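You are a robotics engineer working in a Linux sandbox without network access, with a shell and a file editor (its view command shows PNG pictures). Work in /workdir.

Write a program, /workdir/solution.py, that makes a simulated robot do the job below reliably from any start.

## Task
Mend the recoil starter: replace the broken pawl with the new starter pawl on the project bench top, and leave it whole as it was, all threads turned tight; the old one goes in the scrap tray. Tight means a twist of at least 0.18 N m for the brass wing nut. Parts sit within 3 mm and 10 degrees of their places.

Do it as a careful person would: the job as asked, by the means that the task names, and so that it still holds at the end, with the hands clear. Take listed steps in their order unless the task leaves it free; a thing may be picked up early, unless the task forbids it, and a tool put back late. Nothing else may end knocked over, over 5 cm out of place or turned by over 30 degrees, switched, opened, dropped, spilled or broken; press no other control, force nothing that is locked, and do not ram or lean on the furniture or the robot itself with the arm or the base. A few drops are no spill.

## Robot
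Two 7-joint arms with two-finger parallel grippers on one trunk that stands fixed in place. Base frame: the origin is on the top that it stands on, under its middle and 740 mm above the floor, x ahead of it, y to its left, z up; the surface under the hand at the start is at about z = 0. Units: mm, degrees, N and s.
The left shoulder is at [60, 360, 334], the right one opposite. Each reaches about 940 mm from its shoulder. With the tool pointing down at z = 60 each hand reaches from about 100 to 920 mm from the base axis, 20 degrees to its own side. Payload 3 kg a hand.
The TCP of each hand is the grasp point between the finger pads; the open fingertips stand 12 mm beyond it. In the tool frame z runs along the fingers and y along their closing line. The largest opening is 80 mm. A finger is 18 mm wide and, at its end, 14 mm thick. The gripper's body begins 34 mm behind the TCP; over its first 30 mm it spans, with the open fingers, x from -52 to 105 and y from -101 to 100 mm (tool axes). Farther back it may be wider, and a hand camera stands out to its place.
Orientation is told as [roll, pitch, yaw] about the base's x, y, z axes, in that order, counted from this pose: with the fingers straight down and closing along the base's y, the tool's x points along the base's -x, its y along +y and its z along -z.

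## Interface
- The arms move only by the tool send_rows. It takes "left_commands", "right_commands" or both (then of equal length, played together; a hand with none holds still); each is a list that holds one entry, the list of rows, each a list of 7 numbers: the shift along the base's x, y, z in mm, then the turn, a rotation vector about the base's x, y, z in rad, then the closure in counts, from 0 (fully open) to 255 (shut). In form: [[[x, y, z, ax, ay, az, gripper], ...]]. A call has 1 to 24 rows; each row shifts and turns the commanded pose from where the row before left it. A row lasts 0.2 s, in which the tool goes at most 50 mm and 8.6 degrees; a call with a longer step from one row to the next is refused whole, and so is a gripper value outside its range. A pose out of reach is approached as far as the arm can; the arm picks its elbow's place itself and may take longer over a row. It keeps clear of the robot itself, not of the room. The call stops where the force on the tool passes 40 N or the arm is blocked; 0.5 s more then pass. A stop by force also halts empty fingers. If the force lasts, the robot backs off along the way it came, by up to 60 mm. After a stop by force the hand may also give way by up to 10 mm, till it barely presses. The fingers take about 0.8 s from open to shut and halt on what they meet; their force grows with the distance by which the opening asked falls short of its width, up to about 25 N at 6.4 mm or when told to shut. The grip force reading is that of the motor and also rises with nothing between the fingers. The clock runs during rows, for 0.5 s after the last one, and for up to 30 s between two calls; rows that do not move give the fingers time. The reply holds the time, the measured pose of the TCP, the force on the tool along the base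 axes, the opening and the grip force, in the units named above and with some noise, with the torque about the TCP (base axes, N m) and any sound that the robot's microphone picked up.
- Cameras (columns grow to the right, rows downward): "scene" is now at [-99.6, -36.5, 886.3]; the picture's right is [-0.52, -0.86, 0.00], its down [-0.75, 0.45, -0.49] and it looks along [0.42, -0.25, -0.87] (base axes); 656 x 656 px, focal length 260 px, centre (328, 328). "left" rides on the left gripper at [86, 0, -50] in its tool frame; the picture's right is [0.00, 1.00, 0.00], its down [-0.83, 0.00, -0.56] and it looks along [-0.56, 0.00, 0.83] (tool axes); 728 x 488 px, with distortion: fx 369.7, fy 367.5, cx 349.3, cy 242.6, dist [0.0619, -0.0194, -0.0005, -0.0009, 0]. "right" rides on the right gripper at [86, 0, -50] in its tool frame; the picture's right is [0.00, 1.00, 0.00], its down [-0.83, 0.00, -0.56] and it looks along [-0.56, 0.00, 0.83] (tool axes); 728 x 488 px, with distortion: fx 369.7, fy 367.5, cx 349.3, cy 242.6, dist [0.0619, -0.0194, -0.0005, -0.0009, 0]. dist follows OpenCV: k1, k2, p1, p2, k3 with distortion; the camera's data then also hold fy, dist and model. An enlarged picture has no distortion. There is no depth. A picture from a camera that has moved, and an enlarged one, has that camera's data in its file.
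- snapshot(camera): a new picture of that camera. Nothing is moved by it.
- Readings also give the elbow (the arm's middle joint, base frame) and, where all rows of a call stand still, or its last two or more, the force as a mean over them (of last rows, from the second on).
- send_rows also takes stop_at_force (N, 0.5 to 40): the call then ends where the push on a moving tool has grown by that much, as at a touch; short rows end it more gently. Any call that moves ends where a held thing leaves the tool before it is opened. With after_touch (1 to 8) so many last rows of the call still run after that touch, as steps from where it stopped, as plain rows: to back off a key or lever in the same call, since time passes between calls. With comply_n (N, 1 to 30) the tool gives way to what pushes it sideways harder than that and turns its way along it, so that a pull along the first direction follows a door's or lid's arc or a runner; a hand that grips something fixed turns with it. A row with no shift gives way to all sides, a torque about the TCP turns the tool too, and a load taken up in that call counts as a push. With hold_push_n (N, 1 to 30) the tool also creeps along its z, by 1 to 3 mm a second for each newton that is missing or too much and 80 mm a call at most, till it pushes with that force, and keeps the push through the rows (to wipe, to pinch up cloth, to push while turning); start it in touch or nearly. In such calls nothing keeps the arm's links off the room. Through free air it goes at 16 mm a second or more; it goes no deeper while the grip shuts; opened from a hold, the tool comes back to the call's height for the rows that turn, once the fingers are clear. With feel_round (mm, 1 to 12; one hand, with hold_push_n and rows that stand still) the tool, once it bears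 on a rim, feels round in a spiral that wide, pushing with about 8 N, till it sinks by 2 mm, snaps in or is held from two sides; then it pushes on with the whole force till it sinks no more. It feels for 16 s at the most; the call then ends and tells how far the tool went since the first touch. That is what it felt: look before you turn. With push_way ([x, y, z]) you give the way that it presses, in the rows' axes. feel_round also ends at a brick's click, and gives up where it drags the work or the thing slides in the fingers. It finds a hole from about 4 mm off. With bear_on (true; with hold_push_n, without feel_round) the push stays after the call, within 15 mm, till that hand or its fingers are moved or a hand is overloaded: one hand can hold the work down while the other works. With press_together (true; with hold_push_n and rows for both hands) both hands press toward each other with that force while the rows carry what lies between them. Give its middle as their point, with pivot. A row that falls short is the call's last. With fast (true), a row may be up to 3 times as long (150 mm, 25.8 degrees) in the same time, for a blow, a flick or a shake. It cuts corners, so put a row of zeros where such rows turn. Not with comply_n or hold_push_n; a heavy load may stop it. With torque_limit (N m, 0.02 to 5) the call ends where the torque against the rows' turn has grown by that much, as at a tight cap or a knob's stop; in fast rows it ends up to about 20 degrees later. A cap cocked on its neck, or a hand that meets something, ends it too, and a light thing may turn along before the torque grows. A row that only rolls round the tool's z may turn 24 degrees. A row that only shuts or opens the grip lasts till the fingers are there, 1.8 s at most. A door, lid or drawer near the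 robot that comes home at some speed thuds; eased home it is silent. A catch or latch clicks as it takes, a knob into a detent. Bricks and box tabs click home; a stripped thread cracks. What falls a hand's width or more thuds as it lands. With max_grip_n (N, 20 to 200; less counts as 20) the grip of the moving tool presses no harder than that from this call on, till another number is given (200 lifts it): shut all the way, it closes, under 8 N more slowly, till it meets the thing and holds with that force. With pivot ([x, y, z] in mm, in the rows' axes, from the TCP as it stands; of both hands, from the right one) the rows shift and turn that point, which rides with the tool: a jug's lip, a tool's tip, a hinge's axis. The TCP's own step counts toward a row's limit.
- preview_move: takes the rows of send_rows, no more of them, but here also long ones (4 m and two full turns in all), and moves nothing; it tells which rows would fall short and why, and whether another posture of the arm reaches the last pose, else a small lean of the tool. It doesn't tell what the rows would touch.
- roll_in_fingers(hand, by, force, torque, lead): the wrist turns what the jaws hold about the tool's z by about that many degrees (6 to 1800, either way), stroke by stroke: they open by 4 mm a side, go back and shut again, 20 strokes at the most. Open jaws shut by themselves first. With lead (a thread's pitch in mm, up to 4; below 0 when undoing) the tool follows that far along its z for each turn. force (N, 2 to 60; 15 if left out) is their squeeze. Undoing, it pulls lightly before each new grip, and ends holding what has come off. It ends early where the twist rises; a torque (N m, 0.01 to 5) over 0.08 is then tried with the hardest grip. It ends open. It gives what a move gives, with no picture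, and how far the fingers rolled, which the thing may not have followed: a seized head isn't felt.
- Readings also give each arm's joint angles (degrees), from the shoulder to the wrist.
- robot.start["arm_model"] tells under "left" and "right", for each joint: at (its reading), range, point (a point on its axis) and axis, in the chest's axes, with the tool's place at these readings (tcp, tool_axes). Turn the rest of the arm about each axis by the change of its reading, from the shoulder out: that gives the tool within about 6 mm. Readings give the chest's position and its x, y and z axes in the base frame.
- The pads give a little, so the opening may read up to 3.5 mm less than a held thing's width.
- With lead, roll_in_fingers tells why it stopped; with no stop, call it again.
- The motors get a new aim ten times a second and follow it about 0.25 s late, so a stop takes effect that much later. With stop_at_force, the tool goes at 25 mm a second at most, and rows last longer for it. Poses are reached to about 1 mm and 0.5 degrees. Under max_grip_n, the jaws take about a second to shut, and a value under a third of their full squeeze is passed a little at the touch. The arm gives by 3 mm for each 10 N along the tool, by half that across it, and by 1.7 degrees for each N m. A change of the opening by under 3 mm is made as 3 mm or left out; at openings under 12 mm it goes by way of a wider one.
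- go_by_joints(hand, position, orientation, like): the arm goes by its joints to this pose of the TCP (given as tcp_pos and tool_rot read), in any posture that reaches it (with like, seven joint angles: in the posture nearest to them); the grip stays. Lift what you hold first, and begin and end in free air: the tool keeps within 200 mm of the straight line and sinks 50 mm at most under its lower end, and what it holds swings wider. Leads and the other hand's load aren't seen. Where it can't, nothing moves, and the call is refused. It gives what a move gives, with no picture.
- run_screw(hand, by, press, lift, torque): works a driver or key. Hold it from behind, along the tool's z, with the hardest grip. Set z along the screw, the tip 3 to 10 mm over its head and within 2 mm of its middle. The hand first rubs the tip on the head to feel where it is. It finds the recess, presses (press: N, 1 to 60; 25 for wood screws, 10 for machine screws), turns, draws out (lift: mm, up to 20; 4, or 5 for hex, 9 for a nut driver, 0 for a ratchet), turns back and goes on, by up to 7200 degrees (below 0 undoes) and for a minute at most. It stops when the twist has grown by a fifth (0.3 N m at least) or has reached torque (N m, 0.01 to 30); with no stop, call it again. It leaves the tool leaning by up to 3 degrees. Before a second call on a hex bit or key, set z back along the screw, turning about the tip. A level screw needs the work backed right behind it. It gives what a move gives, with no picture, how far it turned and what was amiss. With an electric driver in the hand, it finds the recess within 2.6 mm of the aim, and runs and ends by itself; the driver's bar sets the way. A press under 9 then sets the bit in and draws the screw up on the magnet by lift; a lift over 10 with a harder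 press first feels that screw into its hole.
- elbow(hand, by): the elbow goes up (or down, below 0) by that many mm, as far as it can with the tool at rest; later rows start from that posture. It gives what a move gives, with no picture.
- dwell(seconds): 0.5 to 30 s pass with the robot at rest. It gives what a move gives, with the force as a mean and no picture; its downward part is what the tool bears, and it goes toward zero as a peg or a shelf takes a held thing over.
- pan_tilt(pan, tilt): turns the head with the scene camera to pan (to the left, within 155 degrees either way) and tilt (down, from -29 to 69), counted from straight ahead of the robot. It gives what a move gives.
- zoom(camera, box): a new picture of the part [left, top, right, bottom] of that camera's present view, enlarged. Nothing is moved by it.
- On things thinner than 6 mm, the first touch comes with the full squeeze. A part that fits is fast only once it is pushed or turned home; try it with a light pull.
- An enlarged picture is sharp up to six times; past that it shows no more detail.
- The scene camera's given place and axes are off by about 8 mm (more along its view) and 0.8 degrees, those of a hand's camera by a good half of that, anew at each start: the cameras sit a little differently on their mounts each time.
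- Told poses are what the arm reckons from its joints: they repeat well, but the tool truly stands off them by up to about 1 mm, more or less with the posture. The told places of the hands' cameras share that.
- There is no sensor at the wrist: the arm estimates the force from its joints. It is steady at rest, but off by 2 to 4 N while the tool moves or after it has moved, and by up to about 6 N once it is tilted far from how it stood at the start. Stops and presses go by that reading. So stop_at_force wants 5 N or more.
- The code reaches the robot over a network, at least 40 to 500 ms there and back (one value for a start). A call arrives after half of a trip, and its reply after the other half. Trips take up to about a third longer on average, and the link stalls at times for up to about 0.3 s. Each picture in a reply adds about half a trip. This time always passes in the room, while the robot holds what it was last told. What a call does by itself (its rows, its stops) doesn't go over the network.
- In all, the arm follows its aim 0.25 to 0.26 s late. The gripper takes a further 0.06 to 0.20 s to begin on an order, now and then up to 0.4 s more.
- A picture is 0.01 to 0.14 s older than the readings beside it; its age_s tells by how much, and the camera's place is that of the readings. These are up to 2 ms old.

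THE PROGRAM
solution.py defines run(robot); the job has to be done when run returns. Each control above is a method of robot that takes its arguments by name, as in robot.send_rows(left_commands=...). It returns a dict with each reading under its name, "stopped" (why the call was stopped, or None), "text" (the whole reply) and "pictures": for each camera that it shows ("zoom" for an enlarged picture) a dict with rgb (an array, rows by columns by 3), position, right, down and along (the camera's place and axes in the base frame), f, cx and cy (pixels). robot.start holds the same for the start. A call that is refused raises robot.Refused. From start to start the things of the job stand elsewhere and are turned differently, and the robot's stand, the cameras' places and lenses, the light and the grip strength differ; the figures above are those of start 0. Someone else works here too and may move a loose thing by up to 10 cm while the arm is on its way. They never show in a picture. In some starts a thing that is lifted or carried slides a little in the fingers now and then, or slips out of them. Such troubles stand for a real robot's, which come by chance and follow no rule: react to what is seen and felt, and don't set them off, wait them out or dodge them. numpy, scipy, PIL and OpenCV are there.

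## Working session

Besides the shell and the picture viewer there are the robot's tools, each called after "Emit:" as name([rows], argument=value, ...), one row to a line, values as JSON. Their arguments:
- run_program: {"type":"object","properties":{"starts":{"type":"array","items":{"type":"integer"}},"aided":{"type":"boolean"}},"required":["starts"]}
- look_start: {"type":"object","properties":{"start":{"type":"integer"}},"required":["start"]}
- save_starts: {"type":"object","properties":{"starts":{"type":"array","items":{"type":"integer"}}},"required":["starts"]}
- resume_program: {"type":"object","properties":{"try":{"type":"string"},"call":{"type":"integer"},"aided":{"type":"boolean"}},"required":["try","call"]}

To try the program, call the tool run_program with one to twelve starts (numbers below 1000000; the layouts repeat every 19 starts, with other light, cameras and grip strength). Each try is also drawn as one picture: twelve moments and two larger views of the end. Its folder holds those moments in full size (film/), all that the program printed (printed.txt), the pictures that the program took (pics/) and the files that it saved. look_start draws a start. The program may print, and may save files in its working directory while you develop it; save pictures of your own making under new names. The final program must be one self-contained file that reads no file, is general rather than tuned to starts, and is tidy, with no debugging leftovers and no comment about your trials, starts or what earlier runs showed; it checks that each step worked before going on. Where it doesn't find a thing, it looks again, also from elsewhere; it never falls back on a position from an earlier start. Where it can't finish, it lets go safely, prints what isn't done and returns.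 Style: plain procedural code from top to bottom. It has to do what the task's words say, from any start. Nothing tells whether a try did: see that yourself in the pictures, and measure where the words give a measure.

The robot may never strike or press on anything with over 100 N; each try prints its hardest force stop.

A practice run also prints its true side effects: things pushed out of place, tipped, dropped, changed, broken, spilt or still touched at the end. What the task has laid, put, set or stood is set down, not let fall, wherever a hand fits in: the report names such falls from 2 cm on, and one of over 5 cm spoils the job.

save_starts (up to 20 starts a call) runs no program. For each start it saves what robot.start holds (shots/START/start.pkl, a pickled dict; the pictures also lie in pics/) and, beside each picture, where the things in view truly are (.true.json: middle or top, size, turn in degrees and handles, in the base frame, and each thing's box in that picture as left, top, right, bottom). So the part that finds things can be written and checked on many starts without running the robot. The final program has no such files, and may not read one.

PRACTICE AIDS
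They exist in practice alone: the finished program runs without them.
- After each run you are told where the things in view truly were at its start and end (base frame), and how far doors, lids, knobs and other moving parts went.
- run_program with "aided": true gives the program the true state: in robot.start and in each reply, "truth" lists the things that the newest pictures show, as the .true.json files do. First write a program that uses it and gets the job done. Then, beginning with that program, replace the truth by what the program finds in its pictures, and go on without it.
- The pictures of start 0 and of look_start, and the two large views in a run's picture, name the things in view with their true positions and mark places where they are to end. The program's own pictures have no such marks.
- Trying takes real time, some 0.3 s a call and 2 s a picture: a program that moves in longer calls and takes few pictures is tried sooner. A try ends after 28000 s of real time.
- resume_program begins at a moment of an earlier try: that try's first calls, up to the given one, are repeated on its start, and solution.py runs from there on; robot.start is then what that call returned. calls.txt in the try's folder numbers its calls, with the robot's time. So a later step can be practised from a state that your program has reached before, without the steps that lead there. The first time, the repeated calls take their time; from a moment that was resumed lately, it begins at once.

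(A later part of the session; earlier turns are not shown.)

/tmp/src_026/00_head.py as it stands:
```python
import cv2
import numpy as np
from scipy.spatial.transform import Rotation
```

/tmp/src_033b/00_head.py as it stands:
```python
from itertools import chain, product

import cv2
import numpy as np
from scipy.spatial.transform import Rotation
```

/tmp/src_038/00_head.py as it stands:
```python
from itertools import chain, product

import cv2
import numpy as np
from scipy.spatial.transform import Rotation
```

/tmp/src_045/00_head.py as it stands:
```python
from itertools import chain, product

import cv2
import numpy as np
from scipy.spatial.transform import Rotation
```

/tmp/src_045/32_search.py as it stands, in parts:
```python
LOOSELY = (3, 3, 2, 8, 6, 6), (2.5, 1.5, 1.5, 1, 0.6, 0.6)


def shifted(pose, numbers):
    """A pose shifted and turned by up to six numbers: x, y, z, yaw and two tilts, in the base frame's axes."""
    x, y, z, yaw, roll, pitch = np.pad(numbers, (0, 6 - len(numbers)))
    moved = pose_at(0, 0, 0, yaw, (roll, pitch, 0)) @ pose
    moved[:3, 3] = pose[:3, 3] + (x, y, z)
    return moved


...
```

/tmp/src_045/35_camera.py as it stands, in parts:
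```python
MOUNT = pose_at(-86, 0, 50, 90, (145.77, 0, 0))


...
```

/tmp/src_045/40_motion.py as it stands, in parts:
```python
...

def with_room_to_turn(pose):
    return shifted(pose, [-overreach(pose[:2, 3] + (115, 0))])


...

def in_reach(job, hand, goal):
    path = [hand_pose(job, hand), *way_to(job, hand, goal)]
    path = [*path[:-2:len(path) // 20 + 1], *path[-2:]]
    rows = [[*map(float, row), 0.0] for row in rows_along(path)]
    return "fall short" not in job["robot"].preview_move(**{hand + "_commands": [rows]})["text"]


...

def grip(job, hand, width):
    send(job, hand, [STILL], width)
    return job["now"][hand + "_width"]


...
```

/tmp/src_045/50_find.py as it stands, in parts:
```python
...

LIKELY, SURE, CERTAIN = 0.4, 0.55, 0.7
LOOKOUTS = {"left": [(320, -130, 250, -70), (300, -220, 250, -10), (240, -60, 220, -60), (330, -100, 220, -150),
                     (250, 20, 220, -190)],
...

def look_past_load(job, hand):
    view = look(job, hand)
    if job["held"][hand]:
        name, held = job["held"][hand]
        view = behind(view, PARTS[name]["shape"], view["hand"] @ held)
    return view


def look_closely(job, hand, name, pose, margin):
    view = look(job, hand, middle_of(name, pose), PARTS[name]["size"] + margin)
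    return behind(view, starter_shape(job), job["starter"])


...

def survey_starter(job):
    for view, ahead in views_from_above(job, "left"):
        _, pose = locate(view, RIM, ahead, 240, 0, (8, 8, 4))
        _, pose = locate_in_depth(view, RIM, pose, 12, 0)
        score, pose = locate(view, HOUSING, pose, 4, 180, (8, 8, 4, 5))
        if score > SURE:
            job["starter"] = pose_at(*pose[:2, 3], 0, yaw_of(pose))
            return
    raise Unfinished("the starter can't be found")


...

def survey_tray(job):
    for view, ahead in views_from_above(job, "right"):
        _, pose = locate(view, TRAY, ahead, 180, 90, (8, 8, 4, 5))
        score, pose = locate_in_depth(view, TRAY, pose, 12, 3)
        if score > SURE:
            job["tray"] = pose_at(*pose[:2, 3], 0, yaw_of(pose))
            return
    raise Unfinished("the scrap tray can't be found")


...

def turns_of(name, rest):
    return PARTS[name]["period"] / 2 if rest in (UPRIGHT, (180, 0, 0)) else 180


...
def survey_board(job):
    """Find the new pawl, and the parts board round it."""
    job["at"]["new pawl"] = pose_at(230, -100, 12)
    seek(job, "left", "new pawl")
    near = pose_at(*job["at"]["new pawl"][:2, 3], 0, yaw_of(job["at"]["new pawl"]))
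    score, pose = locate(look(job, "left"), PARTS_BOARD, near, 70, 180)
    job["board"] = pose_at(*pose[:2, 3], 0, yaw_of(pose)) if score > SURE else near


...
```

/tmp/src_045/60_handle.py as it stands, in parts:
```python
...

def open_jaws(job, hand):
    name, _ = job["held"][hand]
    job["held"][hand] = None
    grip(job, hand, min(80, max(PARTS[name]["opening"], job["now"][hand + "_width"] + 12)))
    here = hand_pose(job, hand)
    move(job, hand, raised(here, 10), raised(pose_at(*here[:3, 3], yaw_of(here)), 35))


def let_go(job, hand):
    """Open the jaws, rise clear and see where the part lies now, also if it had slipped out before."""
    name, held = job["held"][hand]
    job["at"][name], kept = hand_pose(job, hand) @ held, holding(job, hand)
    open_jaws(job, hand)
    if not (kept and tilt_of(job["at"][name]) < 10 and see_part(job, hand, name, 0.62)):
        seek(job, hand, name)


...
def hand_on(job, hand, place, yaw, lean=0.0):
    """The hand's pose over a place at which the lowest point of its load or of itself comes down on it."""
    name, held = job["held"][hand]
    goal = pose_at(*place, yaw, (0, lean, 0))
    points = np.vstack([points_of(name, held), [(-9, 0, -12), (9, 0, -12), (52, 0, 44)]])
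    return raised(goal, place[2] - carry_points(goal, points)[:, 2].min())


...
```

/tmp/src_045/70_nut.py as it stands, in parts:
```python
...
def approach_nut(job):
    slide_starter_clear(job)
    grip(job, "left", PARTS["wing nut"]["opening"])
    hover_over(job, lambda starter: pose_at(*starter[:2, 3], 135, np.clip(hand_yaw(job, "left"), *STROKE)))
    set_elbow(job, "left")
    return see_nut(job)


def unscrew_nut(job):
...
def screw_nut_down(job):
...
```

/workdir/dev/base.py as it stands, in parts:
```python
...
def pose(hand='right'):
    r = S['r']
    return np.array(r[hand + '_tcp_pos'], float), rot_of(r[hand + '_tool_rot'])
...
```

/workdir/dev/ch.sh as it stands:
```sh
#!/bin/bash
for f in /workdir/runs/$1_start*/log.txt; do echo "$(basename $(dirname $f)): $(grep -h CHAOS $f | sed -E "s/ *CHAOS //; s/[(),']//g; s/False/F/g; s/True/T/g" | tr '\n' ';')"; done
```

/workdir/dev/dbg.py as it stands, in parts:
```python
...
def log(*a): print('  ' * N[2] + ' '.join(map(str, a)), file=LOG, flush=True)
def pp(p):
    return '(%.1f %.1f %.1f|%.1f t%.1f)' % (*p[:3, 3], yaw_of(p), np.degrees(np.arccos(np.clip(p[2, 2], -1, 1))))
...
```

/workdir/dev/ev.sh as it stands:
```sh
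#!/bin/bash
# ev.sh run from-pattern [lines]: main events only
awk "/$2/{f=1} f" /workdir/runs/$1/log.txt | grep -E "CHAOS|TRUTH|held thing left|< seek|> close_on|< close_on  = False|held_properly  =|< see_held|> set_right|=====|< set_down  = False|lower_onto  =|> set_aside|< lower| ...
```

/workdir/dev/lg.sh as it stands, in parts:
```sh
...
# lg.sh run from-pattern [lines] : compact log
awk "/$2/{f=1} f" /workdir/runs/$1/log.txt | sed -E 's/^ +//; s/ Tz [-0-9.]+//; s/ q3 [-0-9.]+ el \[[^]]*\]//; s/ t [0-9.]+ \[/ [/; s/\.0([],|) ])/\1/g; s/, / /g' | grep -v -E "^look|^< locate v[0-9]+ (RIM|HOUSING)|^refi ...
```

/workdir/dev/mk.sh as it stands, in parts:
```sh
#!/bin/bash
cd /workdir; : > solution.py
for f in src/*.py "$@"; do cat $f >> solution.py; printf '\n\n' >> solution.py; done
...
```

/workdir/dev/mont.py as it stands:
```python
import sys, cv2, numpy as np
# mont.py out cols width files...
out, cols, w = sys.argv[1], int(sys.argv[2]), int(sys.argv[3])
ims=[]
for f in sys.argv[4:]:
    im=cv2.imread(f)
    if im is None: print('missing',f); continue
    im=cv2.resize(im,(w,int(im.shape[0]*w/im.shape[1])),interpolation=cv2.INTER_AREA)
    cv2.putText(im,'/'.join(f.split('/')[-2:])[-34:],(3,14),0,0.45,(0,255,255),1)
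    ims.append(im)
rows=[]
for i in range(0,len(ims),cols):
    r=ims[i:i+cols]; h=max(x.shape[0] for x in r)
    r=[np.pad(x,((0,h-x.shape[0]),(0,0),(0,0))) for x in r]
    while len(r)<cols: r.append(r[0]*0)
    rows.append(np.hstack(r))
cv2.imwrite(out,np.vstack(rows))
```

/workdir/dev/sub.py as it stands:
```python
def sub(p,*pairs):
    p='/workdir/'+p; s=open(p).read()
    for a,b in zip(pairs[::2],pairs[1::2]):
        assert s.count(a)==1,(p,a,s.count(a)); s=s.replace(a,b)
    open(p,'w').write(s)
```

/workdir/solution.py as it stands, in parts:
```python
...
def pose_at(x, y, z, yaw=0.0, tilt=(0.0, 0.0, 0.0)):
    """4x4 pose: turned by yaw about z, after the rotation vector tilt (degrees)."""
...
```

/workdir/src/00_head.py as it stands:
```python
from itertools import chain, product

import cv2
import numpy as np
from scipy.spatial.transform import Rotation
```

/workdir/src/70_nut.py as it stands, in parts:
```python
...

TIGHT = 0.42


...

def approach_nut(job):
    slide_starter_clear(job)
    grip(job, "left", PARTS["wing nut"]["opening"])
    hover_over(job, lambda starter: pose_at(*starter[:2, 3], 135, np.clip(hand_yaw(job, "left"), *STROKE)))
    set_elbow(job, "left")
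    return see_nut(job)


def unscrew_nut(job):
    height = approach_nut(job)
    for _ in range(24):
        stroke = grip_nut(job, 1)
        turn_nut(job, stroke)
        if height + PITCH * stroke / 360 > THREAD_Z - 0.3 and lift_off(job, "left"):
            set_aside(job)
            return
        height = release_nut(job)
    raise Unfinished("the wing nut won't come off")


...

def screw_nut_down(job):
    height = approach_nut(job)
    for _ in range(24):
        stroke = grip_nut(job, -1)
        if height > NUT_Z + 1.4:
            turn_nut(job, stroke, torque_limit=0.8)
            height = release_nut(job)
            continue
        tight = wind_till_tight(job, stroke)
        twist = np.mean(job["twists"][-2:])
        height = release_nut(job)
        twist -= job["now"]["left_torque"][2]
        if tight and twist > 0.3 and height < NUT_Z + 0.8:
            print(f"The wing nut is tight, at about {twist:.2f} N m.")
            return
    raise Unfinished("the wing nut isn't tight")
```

```bash
cd /workdir && dev/ch.sh 047; for s in 0 1 2 4 7 10 13 16; do f=runs/047_start$s/log.txt; echo "$s slips $(grep -c 'held thing left' $f) seeks $(grep -c '> seek' $f) set_right $(grep -c '> set_right' $f) closefail $(grep -c 'close_on  = False' $f) feel $(grep -c -i 'felt\|feel' $f) pick_ups $(grep -c '> pick_up' $f)"; done
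```

```text
047_start0: new pawl T F r 150;
047_start1: broken pawl F F r 49;new pawl T F r 136;guide plate T F r 28;wing nut T F r 24;broken pawl F T r 57;
047_start10: wing nut F F r 90;new pawl T F r 37;guide plate T F r 88;wing nut T F r 158;broken pawl F T r 165;
047_start13: guide plate F F r 137;wing nut T F r 12;
047_start16: wing nut F F r 85;guide plate F F r 14;guide plate T F r 107;wing nut T F r 141;
047_start2: wing nut F F r 62;new pawl T F r 25;guide plate T F r 133;wing nut T F r 41;
047_start4: guide plate F F r 85;broken pawl F F r 150;new pawl T F r 134;wing nut T F r 146;
047_start7: wing nut F F r 95;guide plate F F r 100;broken pawl F F r 98;new pawl T F r 144;guide plate T F r 160;
0 slips 1 seeks 7 set_right 1 closefail 1 feel 0 pick_ups 7
1 slips 1 seeks 9 set_right 2 closefail 0 feel 0 pick_ups 11
2 slips 0 seeks 6 set_right 1 closefail 0 feel 0 pick_ups 10
4 slips 0 seeks 11 set_right 3 closefail 0 feel 0 pick_ups 12
7 slips 0 seeks 18 set_right 4 closefail 2 feel 0 pick_ups 13
10 slips 0 seeks 13 set_right 5 closefail 1 feel 0 pick_ups 15
13 slips 0 seeks 6 set_right 1 closefail 1 feel 0 pick_ups 7
16 slips 0 seeks 7 set_right 0 closefail 0 feel 0 pick_ups 8
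```

```bash
cd /workdir && grep -n -A2 "> see_part left guide plate" runs/047_start10/log.txt | grep look | head -8; grep -n -A1 "> see_held" runs/047_start10/log.txt | grep look | head -20 | tr '\n' ';' | cut -c1-900
```

```text
465-          look v50 left (250.5 -39.8 49.9|-85.1 t0.1)
850-      look v88 left (250.3 -40.9 54.9|-85.4 t0.1)
901-      look v94 left (257.2 -169.2 67.1|-64.4 t0.0)
963-      look v100 left (270.0 -36.0 56.1|-84.9 t0.0)
1018-      look v104 left (269.1 -281.9 110.8|-156.4 t0.1)
543-      look v56 left (164.4 -98.3 40.2|-29.7 t0.3);602-      look v64 left (247.3 -233.8 76.8|-59.1 t0.2);664-      look v71 left (161.3 -105.7 41.0|-179.1 t0.1);729-      look v77 left (160.3 -104.0 41.6|-29.9 t0.2);776-      look v80 left (161.2 -105.8 40.7|-166.1 t0.1);794-        look v82 left (281.4 -308.0 79.7|-53.1 t0.1);868-      look v89 left (252.1 -40.5 34.2|-85.0 t0.4);921-      look v95 left (257.6 -169.1 45.5|-64.9 t0.0);983-      look v101 left (269.7 -34.5 34.5|-85.4 t0.0);1000-        look v103 left (269.8 -281.8 101.8|-156.4 t0.1);1084-      look v112 left (271.0 -137.6 32.6|164.2 t0.1);1151-      look v118 left (280.1 -95.2 29.5|-109.7 t0.4);1211-      look v124 left (281.7 -52.0 31.9|-0.4 t0.1);1262-      look v130 left (277.7 -102.4 34.0|-7.1 t0.1);1279-        look v132 left (270.6 -282.5 110.4|-25.3 t0.4);
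```

```bash
cd /workdir && python dev/mont.py /tmp/m.png 2 700 runs/047_start10/v088.png runs/047_start10/v094.png runs/047_start10/v100.png runs/047_start10/v104.png; grep "TRUTH guide plate" runs/047_start10/log.txt | sed -E 's/ +TRUTH guide plate//' | tr '\n' ';' | cut -c1-1200
```

```text
 [269.0, -282.0, 68.0] -64.0 0; [269.0, -282.0, 88.0] -64.0 0; [250.0, -40.0, 18.0] -65.0 0; [251.0, -41.0, 6.0] -65.0 0; [252.0, -41.0, 25.0] -65.0 0; [259.0, -174.0, 21.0] -64.0 35; [259.0, -174.0, 41.0] -64.0 34; [269.0, -35.0, 33.0] -84.0 34; [270.0, -36.0, 20.0] -84.0 32; [270.0, -35.0, 6.0] -84.0 0; [269.0, -35.0, 25.0] -84.0 0; [269.0, -282.0, 96.0] -155.0 0; [270.0, -282.0, 92.0] -155.0 0; [268.0, -282.0, 86.0] -156.0 0; [269.0, -282.0, 68.0] -155.0 0;
```

View /tmp/m.png

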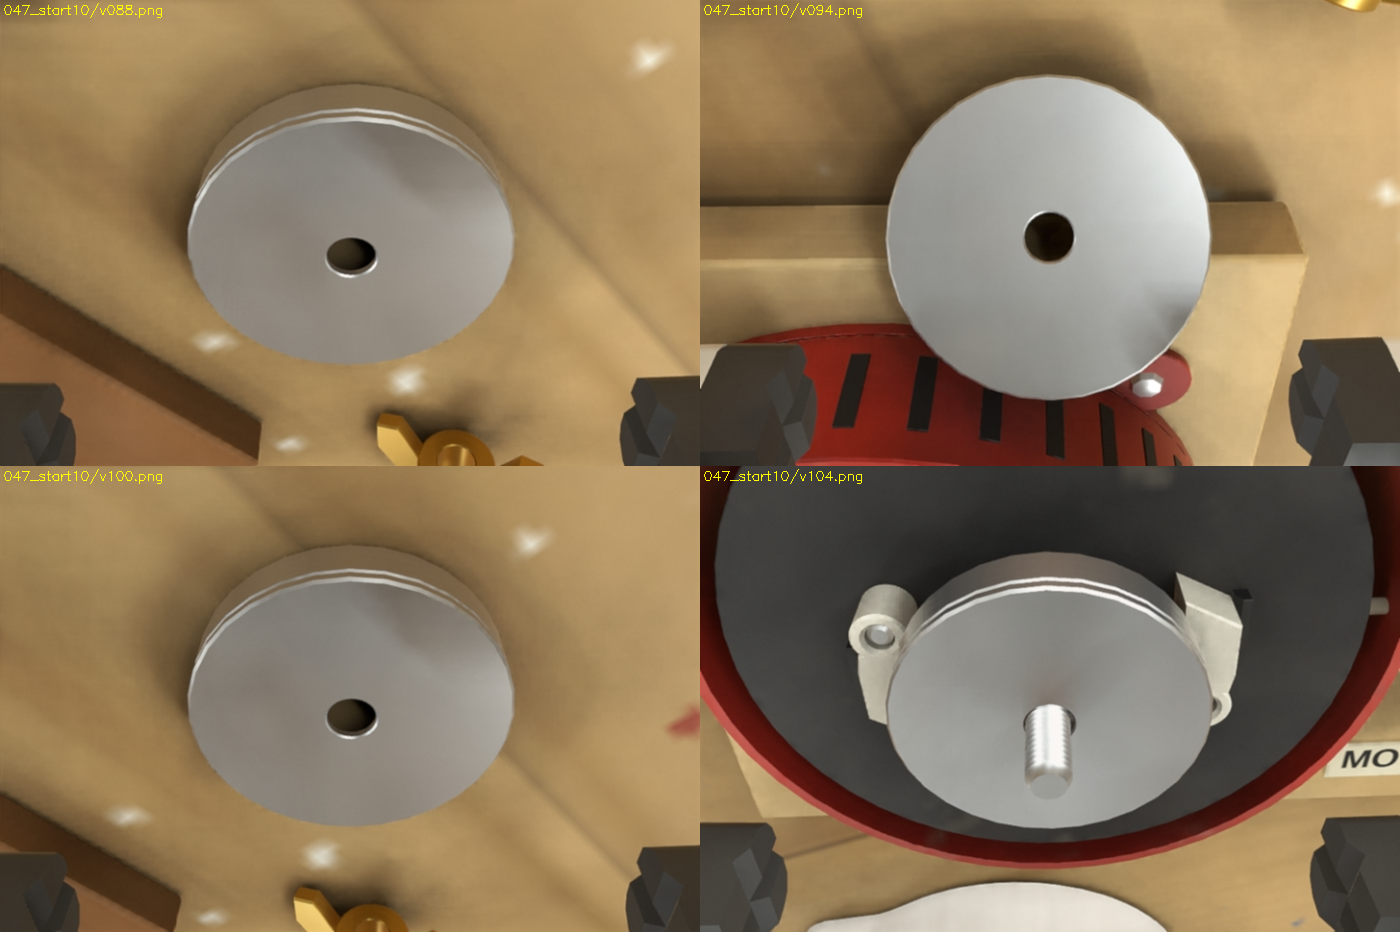

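```bash
cd /workdir && dev/mk.sh && python - <<'E'
import ast,re,collections
src=open('solution.py').read(); t=ast.parse(src)
loads=collections.Counter(n.id for n in ast.walk(t) if isinstance(n,ast.Name) and isinstance(n.ctx,ast.Load))
for n in t.body:
    names=[n.name] if isinstance(n,(ast.FunctionDef,ast.ClassDef)) else [x.id for x in ast.walk(n) if isinstance(x,ast.Name) and isinstance(x.ctx,ast.Store)] if isinstance(n,ast.Assign) else []
    for k in names:
        if loads[k]==0: print('unused',k)
for f in ast.walk(t):
    if isinstance(f,ast.FunctionDef):
        l={n.id for n in ast.walk(f) if isinstance(n,ast.Name) and isinstance(n.ctx,ast.Load)}
        s={n.id for n in ast.walk(f) if isinstance(n,ast.Name) and isinstance(n.ctx,ast.Store)}|{a.arg for a in f.args.args}
        if s-l-{'_'}: print(f.name,s-l-{'_'})
print([f.name for f in t.body if isinstance(f,ast.FunctionDef) and not ast.get_docstring(f)])
print(len(src.split('\n')), max(map(len,src.split('\n'))), repr(src[-60:]))
print(re.findall(r'\n{4,}',src)[:3])
E
cat -A src/00_head.py | head; cat dev/sub.py
```

```text
unused run
['carry_points', 'grid', 'yaw_of', 'tilt_of', 'raised', 'nearest_angle', 'line', 'ring', 'joined', 'prism', 'box', 'cylinder', 'placed', 'points_of', 'middle_of', 'sample', 'ranked', 'best_of', 'fingers_at', 'hand_pose', 'hand_yaw', 'wrist_from_shoulder', 'rows_along', 'with_room_to_turn', 'in_reach', 'grip', 'look_past_load', 'look_closely', 'survey_starter', 'survey_tray', 'turns_of', 'within_wrist_range', 'open_jaws', 'approach_nut', 'unscrew_nut', 'screw_nut_down', 'make_room_for_left', 'make_room_for_right', 'find_the_things', 'open_the_starter', 'hover_over_pawls', 'close_the_starter', 'run']
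1607 119 'r is closed and the broken pawl lies in the scrap tray.")\n\n\n'
['\n\n\n\n\n']
from itertools import chain, product$
$
import cv2$
import numpy as np$
from scipy.spatial.transform import Rotation$
$
$
def sub(p,*pairs):
    p='/workdir/'+p; s=open(p).read()
    for a,b in zip(pairs[::2],pairs[1::2]):
        assert s.count(a)==1,(p,a,s.count(a)); s=s.replace(a,b)
    open(p,'w').write(s)
```

```bash
cd /workdir && python - <<'E'
exec(open('dev/sub.py').read())
sub('src/00_head.py','from itertools import chain, product','''"""Mend the recoil starter.

The left hand unscrews the wing nut, lifts off the guide plate, swaps the broken pawl for the new one and closes
the starter again; the right hand then lays the broken pawl in the scrap tray. Things are found by fitting the
edges of their shapes to the hand cameras' pictures, anew before each grasp and after each release.

What is known is kept in one dict, the job: the poses of the "starter", the "tray" and the parts "board"; the parts
that are "on" the starter (in its frame), that lie loose "at" a pose (in the base frame) or that are "held" (in the
hand's frame); each camera's "mount" on its hand; and the robot's last reply, "now".
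"""
from itertools import chain, product''')
sub('src/50_find.py','''LIKELY, SURE, CERTAIN = 0.4, 0.55, 0.7
''','''LIKELY, SURE, CERTAIN = 0.4, 0.55, 0.7  # grades of agreement between a shape and a picture
BENCH_MIDDLE = pose_at(230, -100, 12)  # the search for the new pawl spreads out from here
''','''job["at"]["new pawl"] = pose_at(230, -100, 12)''','''job["at"]["new pawl"] = BENCH_MIDDLE''',
'''def survey_starter(job):
''','''def survey_starter(job):
    """Search the bench for the starter: first for its round rim, then for the way that its housing is turned."""
''','''def survey_tray(job):
''','''def survey_tray(job):
    """Search the bench for the scrap tray."""
''','''def look_closely(job, hand, name, pose, margin):
''','''def look_closely(job, hand, name, pose, margin):
    """An enlarged view of a part at a pose, with a margin in mm round it."""
''','''def look_past_load(job, hand):
''','''def look_past_load(job, hand):
    """A wide view in which the held part counts among what hides other things."""
''','''def turns_of(name, rest):
''','''def turns_of(name, rest):
    """By how many degrees either way a part that rests in a given way has to be tried."""
''')
sub('src/40_motion.py','''def in_reach(job, hand, goal):
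''','''def in_reach(job, hand, goal):
    """Whether the arm can follow the way to a pose."""
''','''def grip(job, hand, width):
''','''def grip(job, hand, width):
    """Drive the jaws to an opening; returns the one that they reached."""
''','''def with_room_to_turn(pose):
''','''def with_room_to_turn(pose):
    """A pose drawn back till the gripper can swing round there without overreaching."""
''')
sub('src/35_camera.py','''MOUNT = pose_at(-86, 0, 50, 90, (145.77, 0, 0))
''','''MOUNT = pose_at(-86, 0, 50, 90, (145.77, 0, 0))  # a camera's nominal pose on its hand
''')
sub('src/32_search.py','''LOOSELY = (3, 3, 2, 8, 6, 6), (2.5, 1.5, 1.5, 1, 0.6, 0.6)
''','''LOOSELY = (3, 3, 2, 8, 6, 6), (2.5, 1.5, 1.5, 1, 0.6, 0.6)  # spread and reaches for a part that may lean
''')
sub('src/70_nut.py','''TIGHT = 0.42
''','''TIGHT = 0.42  # N m: well over the twist that is asked for, as the arm reads it only roughly
''','''def approach_nut(job):
''','''def approach_nut(job):
    """Bring the open left hand over the nut; returns the nut's height."""
''','''def unscrew_nut(job):
''','''def unscrew_nut(job):
    """Undo the nut stroke by stroke, try it with a light pull near the thread's end, and set it aside."""
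''','''def screw_nut_down(job):
''','''def screw_nut_down(job):
    """Run the nut down and tighten it, till both its height and the twist that it bore say that it is home."""
''')
sub('src/60_handle.py','''def open_jaws(job, hand):
''','''def open_jaws(job, hand):
    """Open the jaws round the held part and rise clear of it."""
''','''    """Open the jaws, rise clear and see where the part lies now, also if it had slipped out before."""''',
'''    """Release the part and see where it lies now, also if it had slipped out before."""''')
E
cat > dev/mk.sh <<'E'
#!/bin/bash
cd /workdir; python - src/*.py "$@" <<'P'
import sys
open('solution.py','w').write('\n\n\n'.join(open(f).read().strip('\n') for f in sys.argv[1:])+'\n')
P
python -m py_compile solution.py
E
cat > dev/shift.py <<'E'
# ---- development: pretend that the starter or the tray has been moved
import random, zlib
SH = dict(rng=None, n=0)
def shove(job, key, p):
    if SH['rng'] is None: SH['rng'] = random.Random(zlib.crc32(job['robot'].start['pictures']['scene']['rgb'].tobytes()))
    r = SH['rng']
    if r.random() < p:
        for _ in range(100):
            a, d = r.uniform(0, 6.28), r.uniform(15, 100)
            new = shifted(job[key], [d * np.cos(a), d * np.sin(a), 0, r.uniform(-20, 20)])
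            x, y = new[:2, 3]
            if key == 'tray' and 470 < x < 570 and -520 < y < -420: break
            if key == 'starter' and np.hypot(x - 60, y + 360) > 222 and x < 425 and -320 < y < -175: break
        else: return
        log('CHAOS', key, pp(job[key]), '->', pp(new)); job[key] = new
_hover_over, _hover_over_tray = hover_over, hover_over_tray
def hover_over(job, goal_of):
    shove(job, 'starter', 0.35); return _hover_over(job, goal_of)
def hover_over_tray(job):
    shove(job, 'tray', 1); return _hover_over_tray(job)
E
dev/mk.sh dev/dbg.py dev/shift.py; awk 'length>120 {print FILENAME": "FNR}' src/*.py
```

```text
(no output)
```

Emit:
run_program(starts=[3,5,6,9], aided=true)

```text
start 3: the program ran to its end; ended at 816 s after 411 calls; force stops 1, the hardest at 40 N; side effects: none; picture: runs/048_start3/film.png
truly, at the start (base frame, mm): recoil starter middle [295.0, -317.0, 44.0], turned -68.0 degrees; starter pawl middle [275.0, -268.0, 55.0], turned 112.0 degrees; guide plate middle [287.0, -297.0, 68.0], turned -68.0 degrees; starter pawl middle [146.0, -118.0, 18.0], turned -43.0 degrees; brass wing nut middle [287.0, -297.0, 83.0], turned -68.0 degrees; scrap tray inside top [516.0, -455.0, 4.0], turned -41.0 degrees; leaflet middle [694.0, -171.0, 133.0], turned -40.0 degrees; scrap tray middle [516.0, -455.0, 15.0], turned -41.0 degrees
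truly, at the end (base frame, mm): recoil starter middle [295.0, -317.0, 44.0], turned -68.0 degrees; starter pawl middle [275.0, -268.0, 55.0], turned 112.0 degrees; guide plate middle [286.0, -297.0, 68.0], turned -68.0 degrees; brass wing nut middle [287.0, -296.0, 83.0], turned -56.0 degrees; broken pawl middle [513.0, -455.0, 10.0], turned -90.0 degrees; scrap tray inside top [516.0, -455.0, 4.0], turned -41.0 degrees; scrap tray middle [516.0, -455.0, 15.0], turned -41.0 degrees; leaflet middle [694.0, -171.0, 133.0], turned -40.0 degrees
The wing nut is tight, at about 0.44 N m.
Done: the new pawl is in, the starter is closed and the broken pawl lies in the scrap tray.

start 5: the program ran to its end; ended at 784 s after 415 calls; force stops 0; side effects: none; picture: runs/048_start5/film.png
truly, at the start (base frame, mm): recoil starter middle [347.0, -327.0, 44.0], turned -72.0 degrees; starter pawl middle [331.0, -276.0, 55.0], turned 108.0 degrees; guide plate middle [340.0, -306.0, 68.0], turned -72.0 degrees; starter pawl middle [205.0, -129.0, 18.0], turned -45.0 degrees; brass wing nut middle [340.0, -306.0, 83.0], turned -72.0 degrees; broken pawl middle [346.0, -337.0, 55.0], turned -72.0 degrees; scrap tray inside top [547.0, -489.0, 4.0], turned -14.0 degrees; leaflet middle [720.0, -208.0, 133.0], turned -43.0 degrees; scrap tray middle [547.0, -489.0, 15.0], turned -14.0 degrees
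truly, at the end (base frame, mm): recoil starter middle [346.0, -327.0, 44.0], turned -72.0 degrees; starter pawl middle [330.0, -276.0, 55.0], turned 108.0 degrees; guide plate middle [338.0, -306.0, 68.0], turned -74.0 degrees; brass wing nut middle [339.0, -306.0, 83.0], turned -67.0 degrees; broken pawl middle [540.0, -488.0, 10.0], turned -90.0 degrees; scrap tray inside top [547.0, -489.0, 4.0], turned -14.0 degrees; scrap tray middle [547.0, -489.0, 15.0], turned -14.0 degrees; leaflet middle [720.0, -208.0, 133.0], turned -43.0 degrees
The wing nut is tight, at about 0.47 N m.
Done: the new pawl is in, the starter is closed and the broken pawl lies in the scrap tray.

start 6: the program ran to its end; ended at 1156 s after 549 calls; force stops 0; side effects: none; picture: runs/048_start6/film.png
truly, at the start (base frame, mm): recoil starter middle [386.0, -236.0, 44.0], turned -47.0 degrees; starter pawl middle [350.0, -197.0, 55.0], turned 133.0 degrees; guide plate middle [371.0, -220.0, 68.0], turned -47.0 degrees; starter pawl middle [183.0, -133.0, 18.0], turned -51.0 degrees; brass wing nut middle [371.0, -220.0, 83.0], turned -47.0 degrees; broken pawl middle [390.0, -245.0, 55.0], turned -47.0 degrees; scrap tray inside top [493.0, -468.0, 4.0], turned -60.0 degrees; leaflet middle [613.0, -133.0, 133.0], turned -50.0 degrees; scrap tray middle [493.0, -468.0, 15.0], turned -60.0 degrees
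truly, at the end (base frame, mm): recoil starter middle [386.0, -235.0, 44.0], turned -47.0 degrees; starter pawl middle [350.0, -196.0, 55.0], turned 135.0 degrees; guide plate middle [371.0, -219.0, 68.0], turned -112.0 degrees; brass wing nut middle [371.0, -219.0, 83.0], turned -39.0 degrees; broken pawl middle [491.0, -468.0, 10.0], turned -90.0 degrees; scrap tray inside top [493.0, -468.0, 4.0], turned -60.0 degrees; scrap tray middle [493.0, -468.0, 15.0], turned -60.0 degrees; leaflet middle [613.0, -133.0, 133.0], turned -50.0 degrees
The wing nut is tight, at about 0.42 N m.
Done: the new pawl is in, the starter is closed and the broken pawl lies in the scrap tray.

start 9: the program ran to its end; ended at 712 s after 384 calls; force stops 0; side effects: none; picture: runs/048_start9/film.png
truly, at the start (base frame, mm): recoil starter middle [319.0, -314.0, 44.0], turned -52.0 degrees; starter pawl middle [286.0, -273.0, 55.0], turned 128.0 degrees; guide plate middle [305.0, -297.0, 68.0], turned -52.0 degrees; starter pawl middle [214.0, -134.0, 18.0], turned -38.0 degrees; brass wing nut middle [305.0, -297.0, 83.0], turned -52.0 degrees; broken pawl middle [321.0, -324.0, 55.0], turned -52.0 degrees; scrap tray inside top [501.0, -452.0, 4.0], turned -54.0 degrees; leaflet middle [602.0, -121.0, 133.0], turned -52.0 degrees; scrap tray middle [501.0, -452.0, 15.0], turned -54.0 degrees; parts board middle [210.0, -138.0, 6.0], turned -38.0 degrees
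truly, at the end (base frame, mm): recoil starter middle [318.0, -313.0, 44.0], turned -52.0 degrees; starter pawl middle [285.0, -271.0, 55.0], turned 128.0 degrees; guide plate middle [304.0, -296.0, 68.0], turned -51.0 degrees; brass wing nut middle [305.0, -296.0, 83.0], turned 136.0 degrees; broken pawl middle [501.0, -452.0, 10.0], turned -89.0 degrees; scrap tray inside top [501.0, -452.0, 4.0], turned -54.0 degrees; scrap tray middle [501.0, -452.0, 15.0], turned -54.0 degrees; leaflet middle [602.0, -121.0, 133.0], turned -52.0 degrees
The wing nut is tight, at about 0.48 N m.
Done: the new pawl is in, the starter is closed and the broken pawl lies in the scrap tray.
```

```bash
cd /workdir; for s in 3 5 6 9; do f=runs/048_start$s/log.txt; echo "$s chaos $(grep -c CHAOS $f) surveys $(grep -c '> survey_starter' $f) slips $(grep -c 'held thing left' $f) seeks $(grep -c '> seek' $f) set_right $(grep -c '> set_right' $f) closefail $(grep -c 'close_on  = False' $f)"; done; n=$(grep -n "40 N" runs/048_start3/log.txt | head -1 | cut -d: -f1); sed -n $((n-14)),$((n+8))p runs/048_start3/log.txt | sed -E 's/^ +//; s/ Tz [-0-9.]+//; s/ q3 [-0-9.]+ el \[[^]]*\]//' | cut -c1-220; dev/ev.sh 048_start6 "open_the_starter" 100 | grep -v -E "TRUTH (recoil|scrap|leaf|parts)|match_both|< lower|see_part" | head -70
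```

```text
3 chaos 6 surveys 6 slips 0 seeks 1 set_right 0 closefail 0
5 chaos 5 surveys 5 slips 0 seeks 2 set_right 0 closefail 0
6 chaos 8 surveys 6 slips 3 seeks 8 set_right 1 closefail 1
9 chaos 2 surveys 1 slips 0 seeks 1 set_right 0 closefail 0
send#129 l 1 t 310.5 [287.1, -297.2, 77.0] [0.2, -0.1, -84.9] F [-0.6, 0.4, -0.9] w 56.2 
< close_on  = True 
> lift_off left
send#130 l 21 t 315.4 [286.8, -296.9, 96.5] [0.2, -0.1, -84.9] F [-0.3, 1.1, -2.8] w 56.2 
TRUTH guide plate [287.0, -297.0, 87.0] -68.0 0
< lift_off  = True 
> set_aside 
> set_down left (220.0 -40.0 15.2|-85.0 t0.0)
send#131 l 16 t 319.5 [220.9, -40.0, 27.0] [-0.1, -0.1, -84.9] F [-0.6, 0.2, -0.8] w 56.2 
TRUTH guide plate [221.0, -40.0, 18.0] -68.0 0
send#132 l 12 t 322.6 [221.0, -40.3, 14.7] [0.1, -0.2, -84.9] F [-1.1, 0.7, 1.6] w 56.2 
TRUTH guide plate [221.0, -40.0, 6.0] -68.0 0
< lower left 12.21 = 2.49 
> let_go left
send#133 l 1 t 323.8 [221.2, -40.1, 12.7] [0.0, -0.1, -84.9] F [-0.1, 2.3, -0.2] w 80.0 !! stopped in row 1 (left hand): the force on the tool passed its limit at 40 N (the readings are from after the stop); the commande
send#134 l 3 t 325.1 [220.5, -39.9, 47.2] [0.1, -0.2, -84.9] F [-1.8, 0.6, -0.8] w 80.0 
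> see_part left guide plate 0.62
look v36 left (220.5 -39.9 47.2|-84.9 t0.2)
< locate v36 PLATE (221.1 -40.1 -0.2|-67.9 t0.1) 12 0.00 = [0.92 (221.0 -40.2 -0.4|-67.9 t0.1)] 
< see_part  = True (221.0 -40.2 -0.4|-67.9 t0.1)
< set_down  = True 
===== swap_the_pawl after call 135
send#136 l 14 t 329.1 [288.2, -297.0, 122.0] [-0.3, 0.2, -158.0] F [-0.7, 2.2, 0.7] w 80.0 
===== open_the_starter after call 35
CHAOS starter (371.2 -220.5 0|-46.2 t0) -> (368.2 -201.3 0|-30 t0)
TRUTH brass wing nut [371 -220 83] 145 0
TRUTH brass wing nut [371 -220 84] -23 0
TRUTH brass wing nut [371 -220 85] 159 0
TRUTH brass wing nut [371 -220 85] -21 0
TRUTH brass wing nut [371 -220 86] 160 0
TRUTH brass wing nut [371 -220 87] -20 0
TRUTH brass wing nut [371 -220 87] 160 0
TRUTH brass wing nut [371 -220 88] -20 0
TRUTH brass wing nut [371 -220 88] 160 0
TRUTH brass wing nut [371 -220 89] -20 0
TRUTH brass wing nut [371 -220 90] 160 0
TRUTH brass wing nut [371 -220 90] -21 0
TRUTH brass wing nut [371 -220 108] -21 0
> set_aside 
TRUTH brass wing nut [271 -69 21] -85 0
TRUTH brass wing nut [270 -69 9] -85 0
> close_on guide plate (371.2 -220.4 61.6|-46.3 t0) [(371.2 -220.4 76.6|-85 t0) 80 57.50]
TRUTH guide plate [371 -219 88] -46 0
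> set_aside 
send#119 l 16 [343.4 -146.2 120.4] [-0.3 0 -85.1] row 5 (left hand): the held thing the tool
TRUTH guide plate [365 -209 79] -39 29
< seek = None (366.5 -211.9 74|-142.9 t29.4)
< set_down = False 
> close_on guide plate (365.9 -211.8 73.7|-140.4 t29.4) [(364.4 -209.6 84.4|-55.4 t0) 68.59 57.59]
TRUTH guide plate [365 -209 99] -39 29
TRUTH guide plate [280 22 30] -67 33
TRUTH guide plate [280 21 20] -67 33
TRUTH guide plate [280 22 6] -69 0
< seek = None (279.8 21.3 -0.6|-170 t0.8)
===== swap_the_pawl after call 155
CHAOS starter (371.2 -220.4 -0.4|-46.3 t0) -> (353.2 -233.9 -0.4|-56.3 t0)
CHAOS starter (371.1 -220.5 0|-46.3 t0) -> (362.4 -289 0|-43.8 t0)
> close_on broken pawl (392.5 -242.8 48.8|-46.2 t0) [(389.6 -245.6 67.1|-46.2 t0) 36 22.20]
TRUTH broken pawl [390 -245 55] -52 1
TRUTH broken pawl [390 -245 68] -52 1
> set_aside 
TRUTH broken pawl [210 -30 18] -90 2
TRUTH broken pawl [211 -30 6] -90 1
TRUTH starter pawl [186 -163 18] -62 0
TRUTH starter pawl [350 -197 55] 135 0
< seek = None (185.7 -164.3 11.3|-61.1 t1.5)
> close_on new pawl (185.5 -164.4 11.3|-61.9 t1.5) [(184.9 -162.6 26.3|-50.2 t0) 44 30.80]
TRUTH starter pawl [186 -163 31] -62 0
< see_held = True (1.5 -0.1 -14.3|-10.9 t0.6)
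< held_properly = True 
TRUTH starter pawl [393 -242 95] -47 0
TRUTH starter pawl [350 -197 55] 135 0
TRUTH starter pawl [392 -243 72] -47 0
< see_held = True (1.3 -0.1 -14.2|-11.5 t0.5)
< held_properly = True 
TRUTH starter pawl [393 -242 67] -46 0
TRUTH starter pawl [350 -197 55] 135 0
TRUTH starter pawl [393 -242 55] -46 0
CHAOS starter (371 -220.5 0.1|-46.1 t0) -> (371.5 -203.3 0.1|-39.4 t0)
===== close_the_starter after call 225
> close_on guide plate (279.5 20.8 -0.5|-171.6 t0.8) [(279.5 20.6 14.5|-85 t0) 80 57.50]
TRUTH guide plate [279 22 25] -70 0
< see_held = True (-1 0.1 -14.5|-86.6 t0.3)
< held_properly = True 
send#237 l 16 [297.3 -29.3 59.9] [0.1 0 -96.3] row 4 (left hand): the held thing the tool
TRUTH guide plate [276 21 6] -71 0
< seek = None (275.9 20.4 -0.6|177.1 t0.5)
> close_on guide plate (276.2 20 -0.5|175.4 t0.5) [(276.2 19.8 14.5|-85 t0) 80 57.50]
TRUTH guide plate [277 21 24] -70 0
< see_held = True (-0.7 0.1 -14.1|-99.3 t0.2)
< held_properly = True 
CHAOS starter (370.9 -220.5 -0.3|-46.3 t0) -> (369.4 -252.5 -0.3|-28.2 t0)
TRUTH guide plate [369 -252 96] -94 0
```

```bash
cd /workdir && python - <<'E'
exec(open('dev/sub.py').read())
sub('src/60_handle.py','''    """The hand's pose over a place at which the lowest point of its load or of itself comes down on it."""''',
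'''    """The hand's pose over a place at which its load comes down on it, or the hand itself nearly does."""''',
'''[(-9, 0, -12), (9, 0, -12), (52, 0, 44)]''','''[(-9, 0, -16.5), (9, 0, -16.5), (52, 0, 44)]''')
E
dev/mk.sh dev/dbg.py
cat > dev/st.sh <<'E'
#!/bin/bash
for f in /workdir/runs/$1_start*/log.txt; do echo "$(basename $(dirname $f)) slips $(grep -c 'held thing left' $f) seeks $(grep -c '> seek' $f) set_right $(grep -c '> set_right' $f) closefail $(grep -c 'close_on  = False' $f) feel $(grep -c -i 'felt\|feel' $f) pick_ups $(grep -c '> pick_up' $f) surveys $(grep -c '> survey_starter' $f)/$(grep -c '> survey_tray' $f) 40N $(grep -c '40 N' $f) cal $(grep '< calibrate ' $f | sed -E 's/.*= \[([0-9.]+).*/\1/' | tr '\n' ' ')"; done
E
chmod +x dev/st.sh
```

```text
(no output)
```

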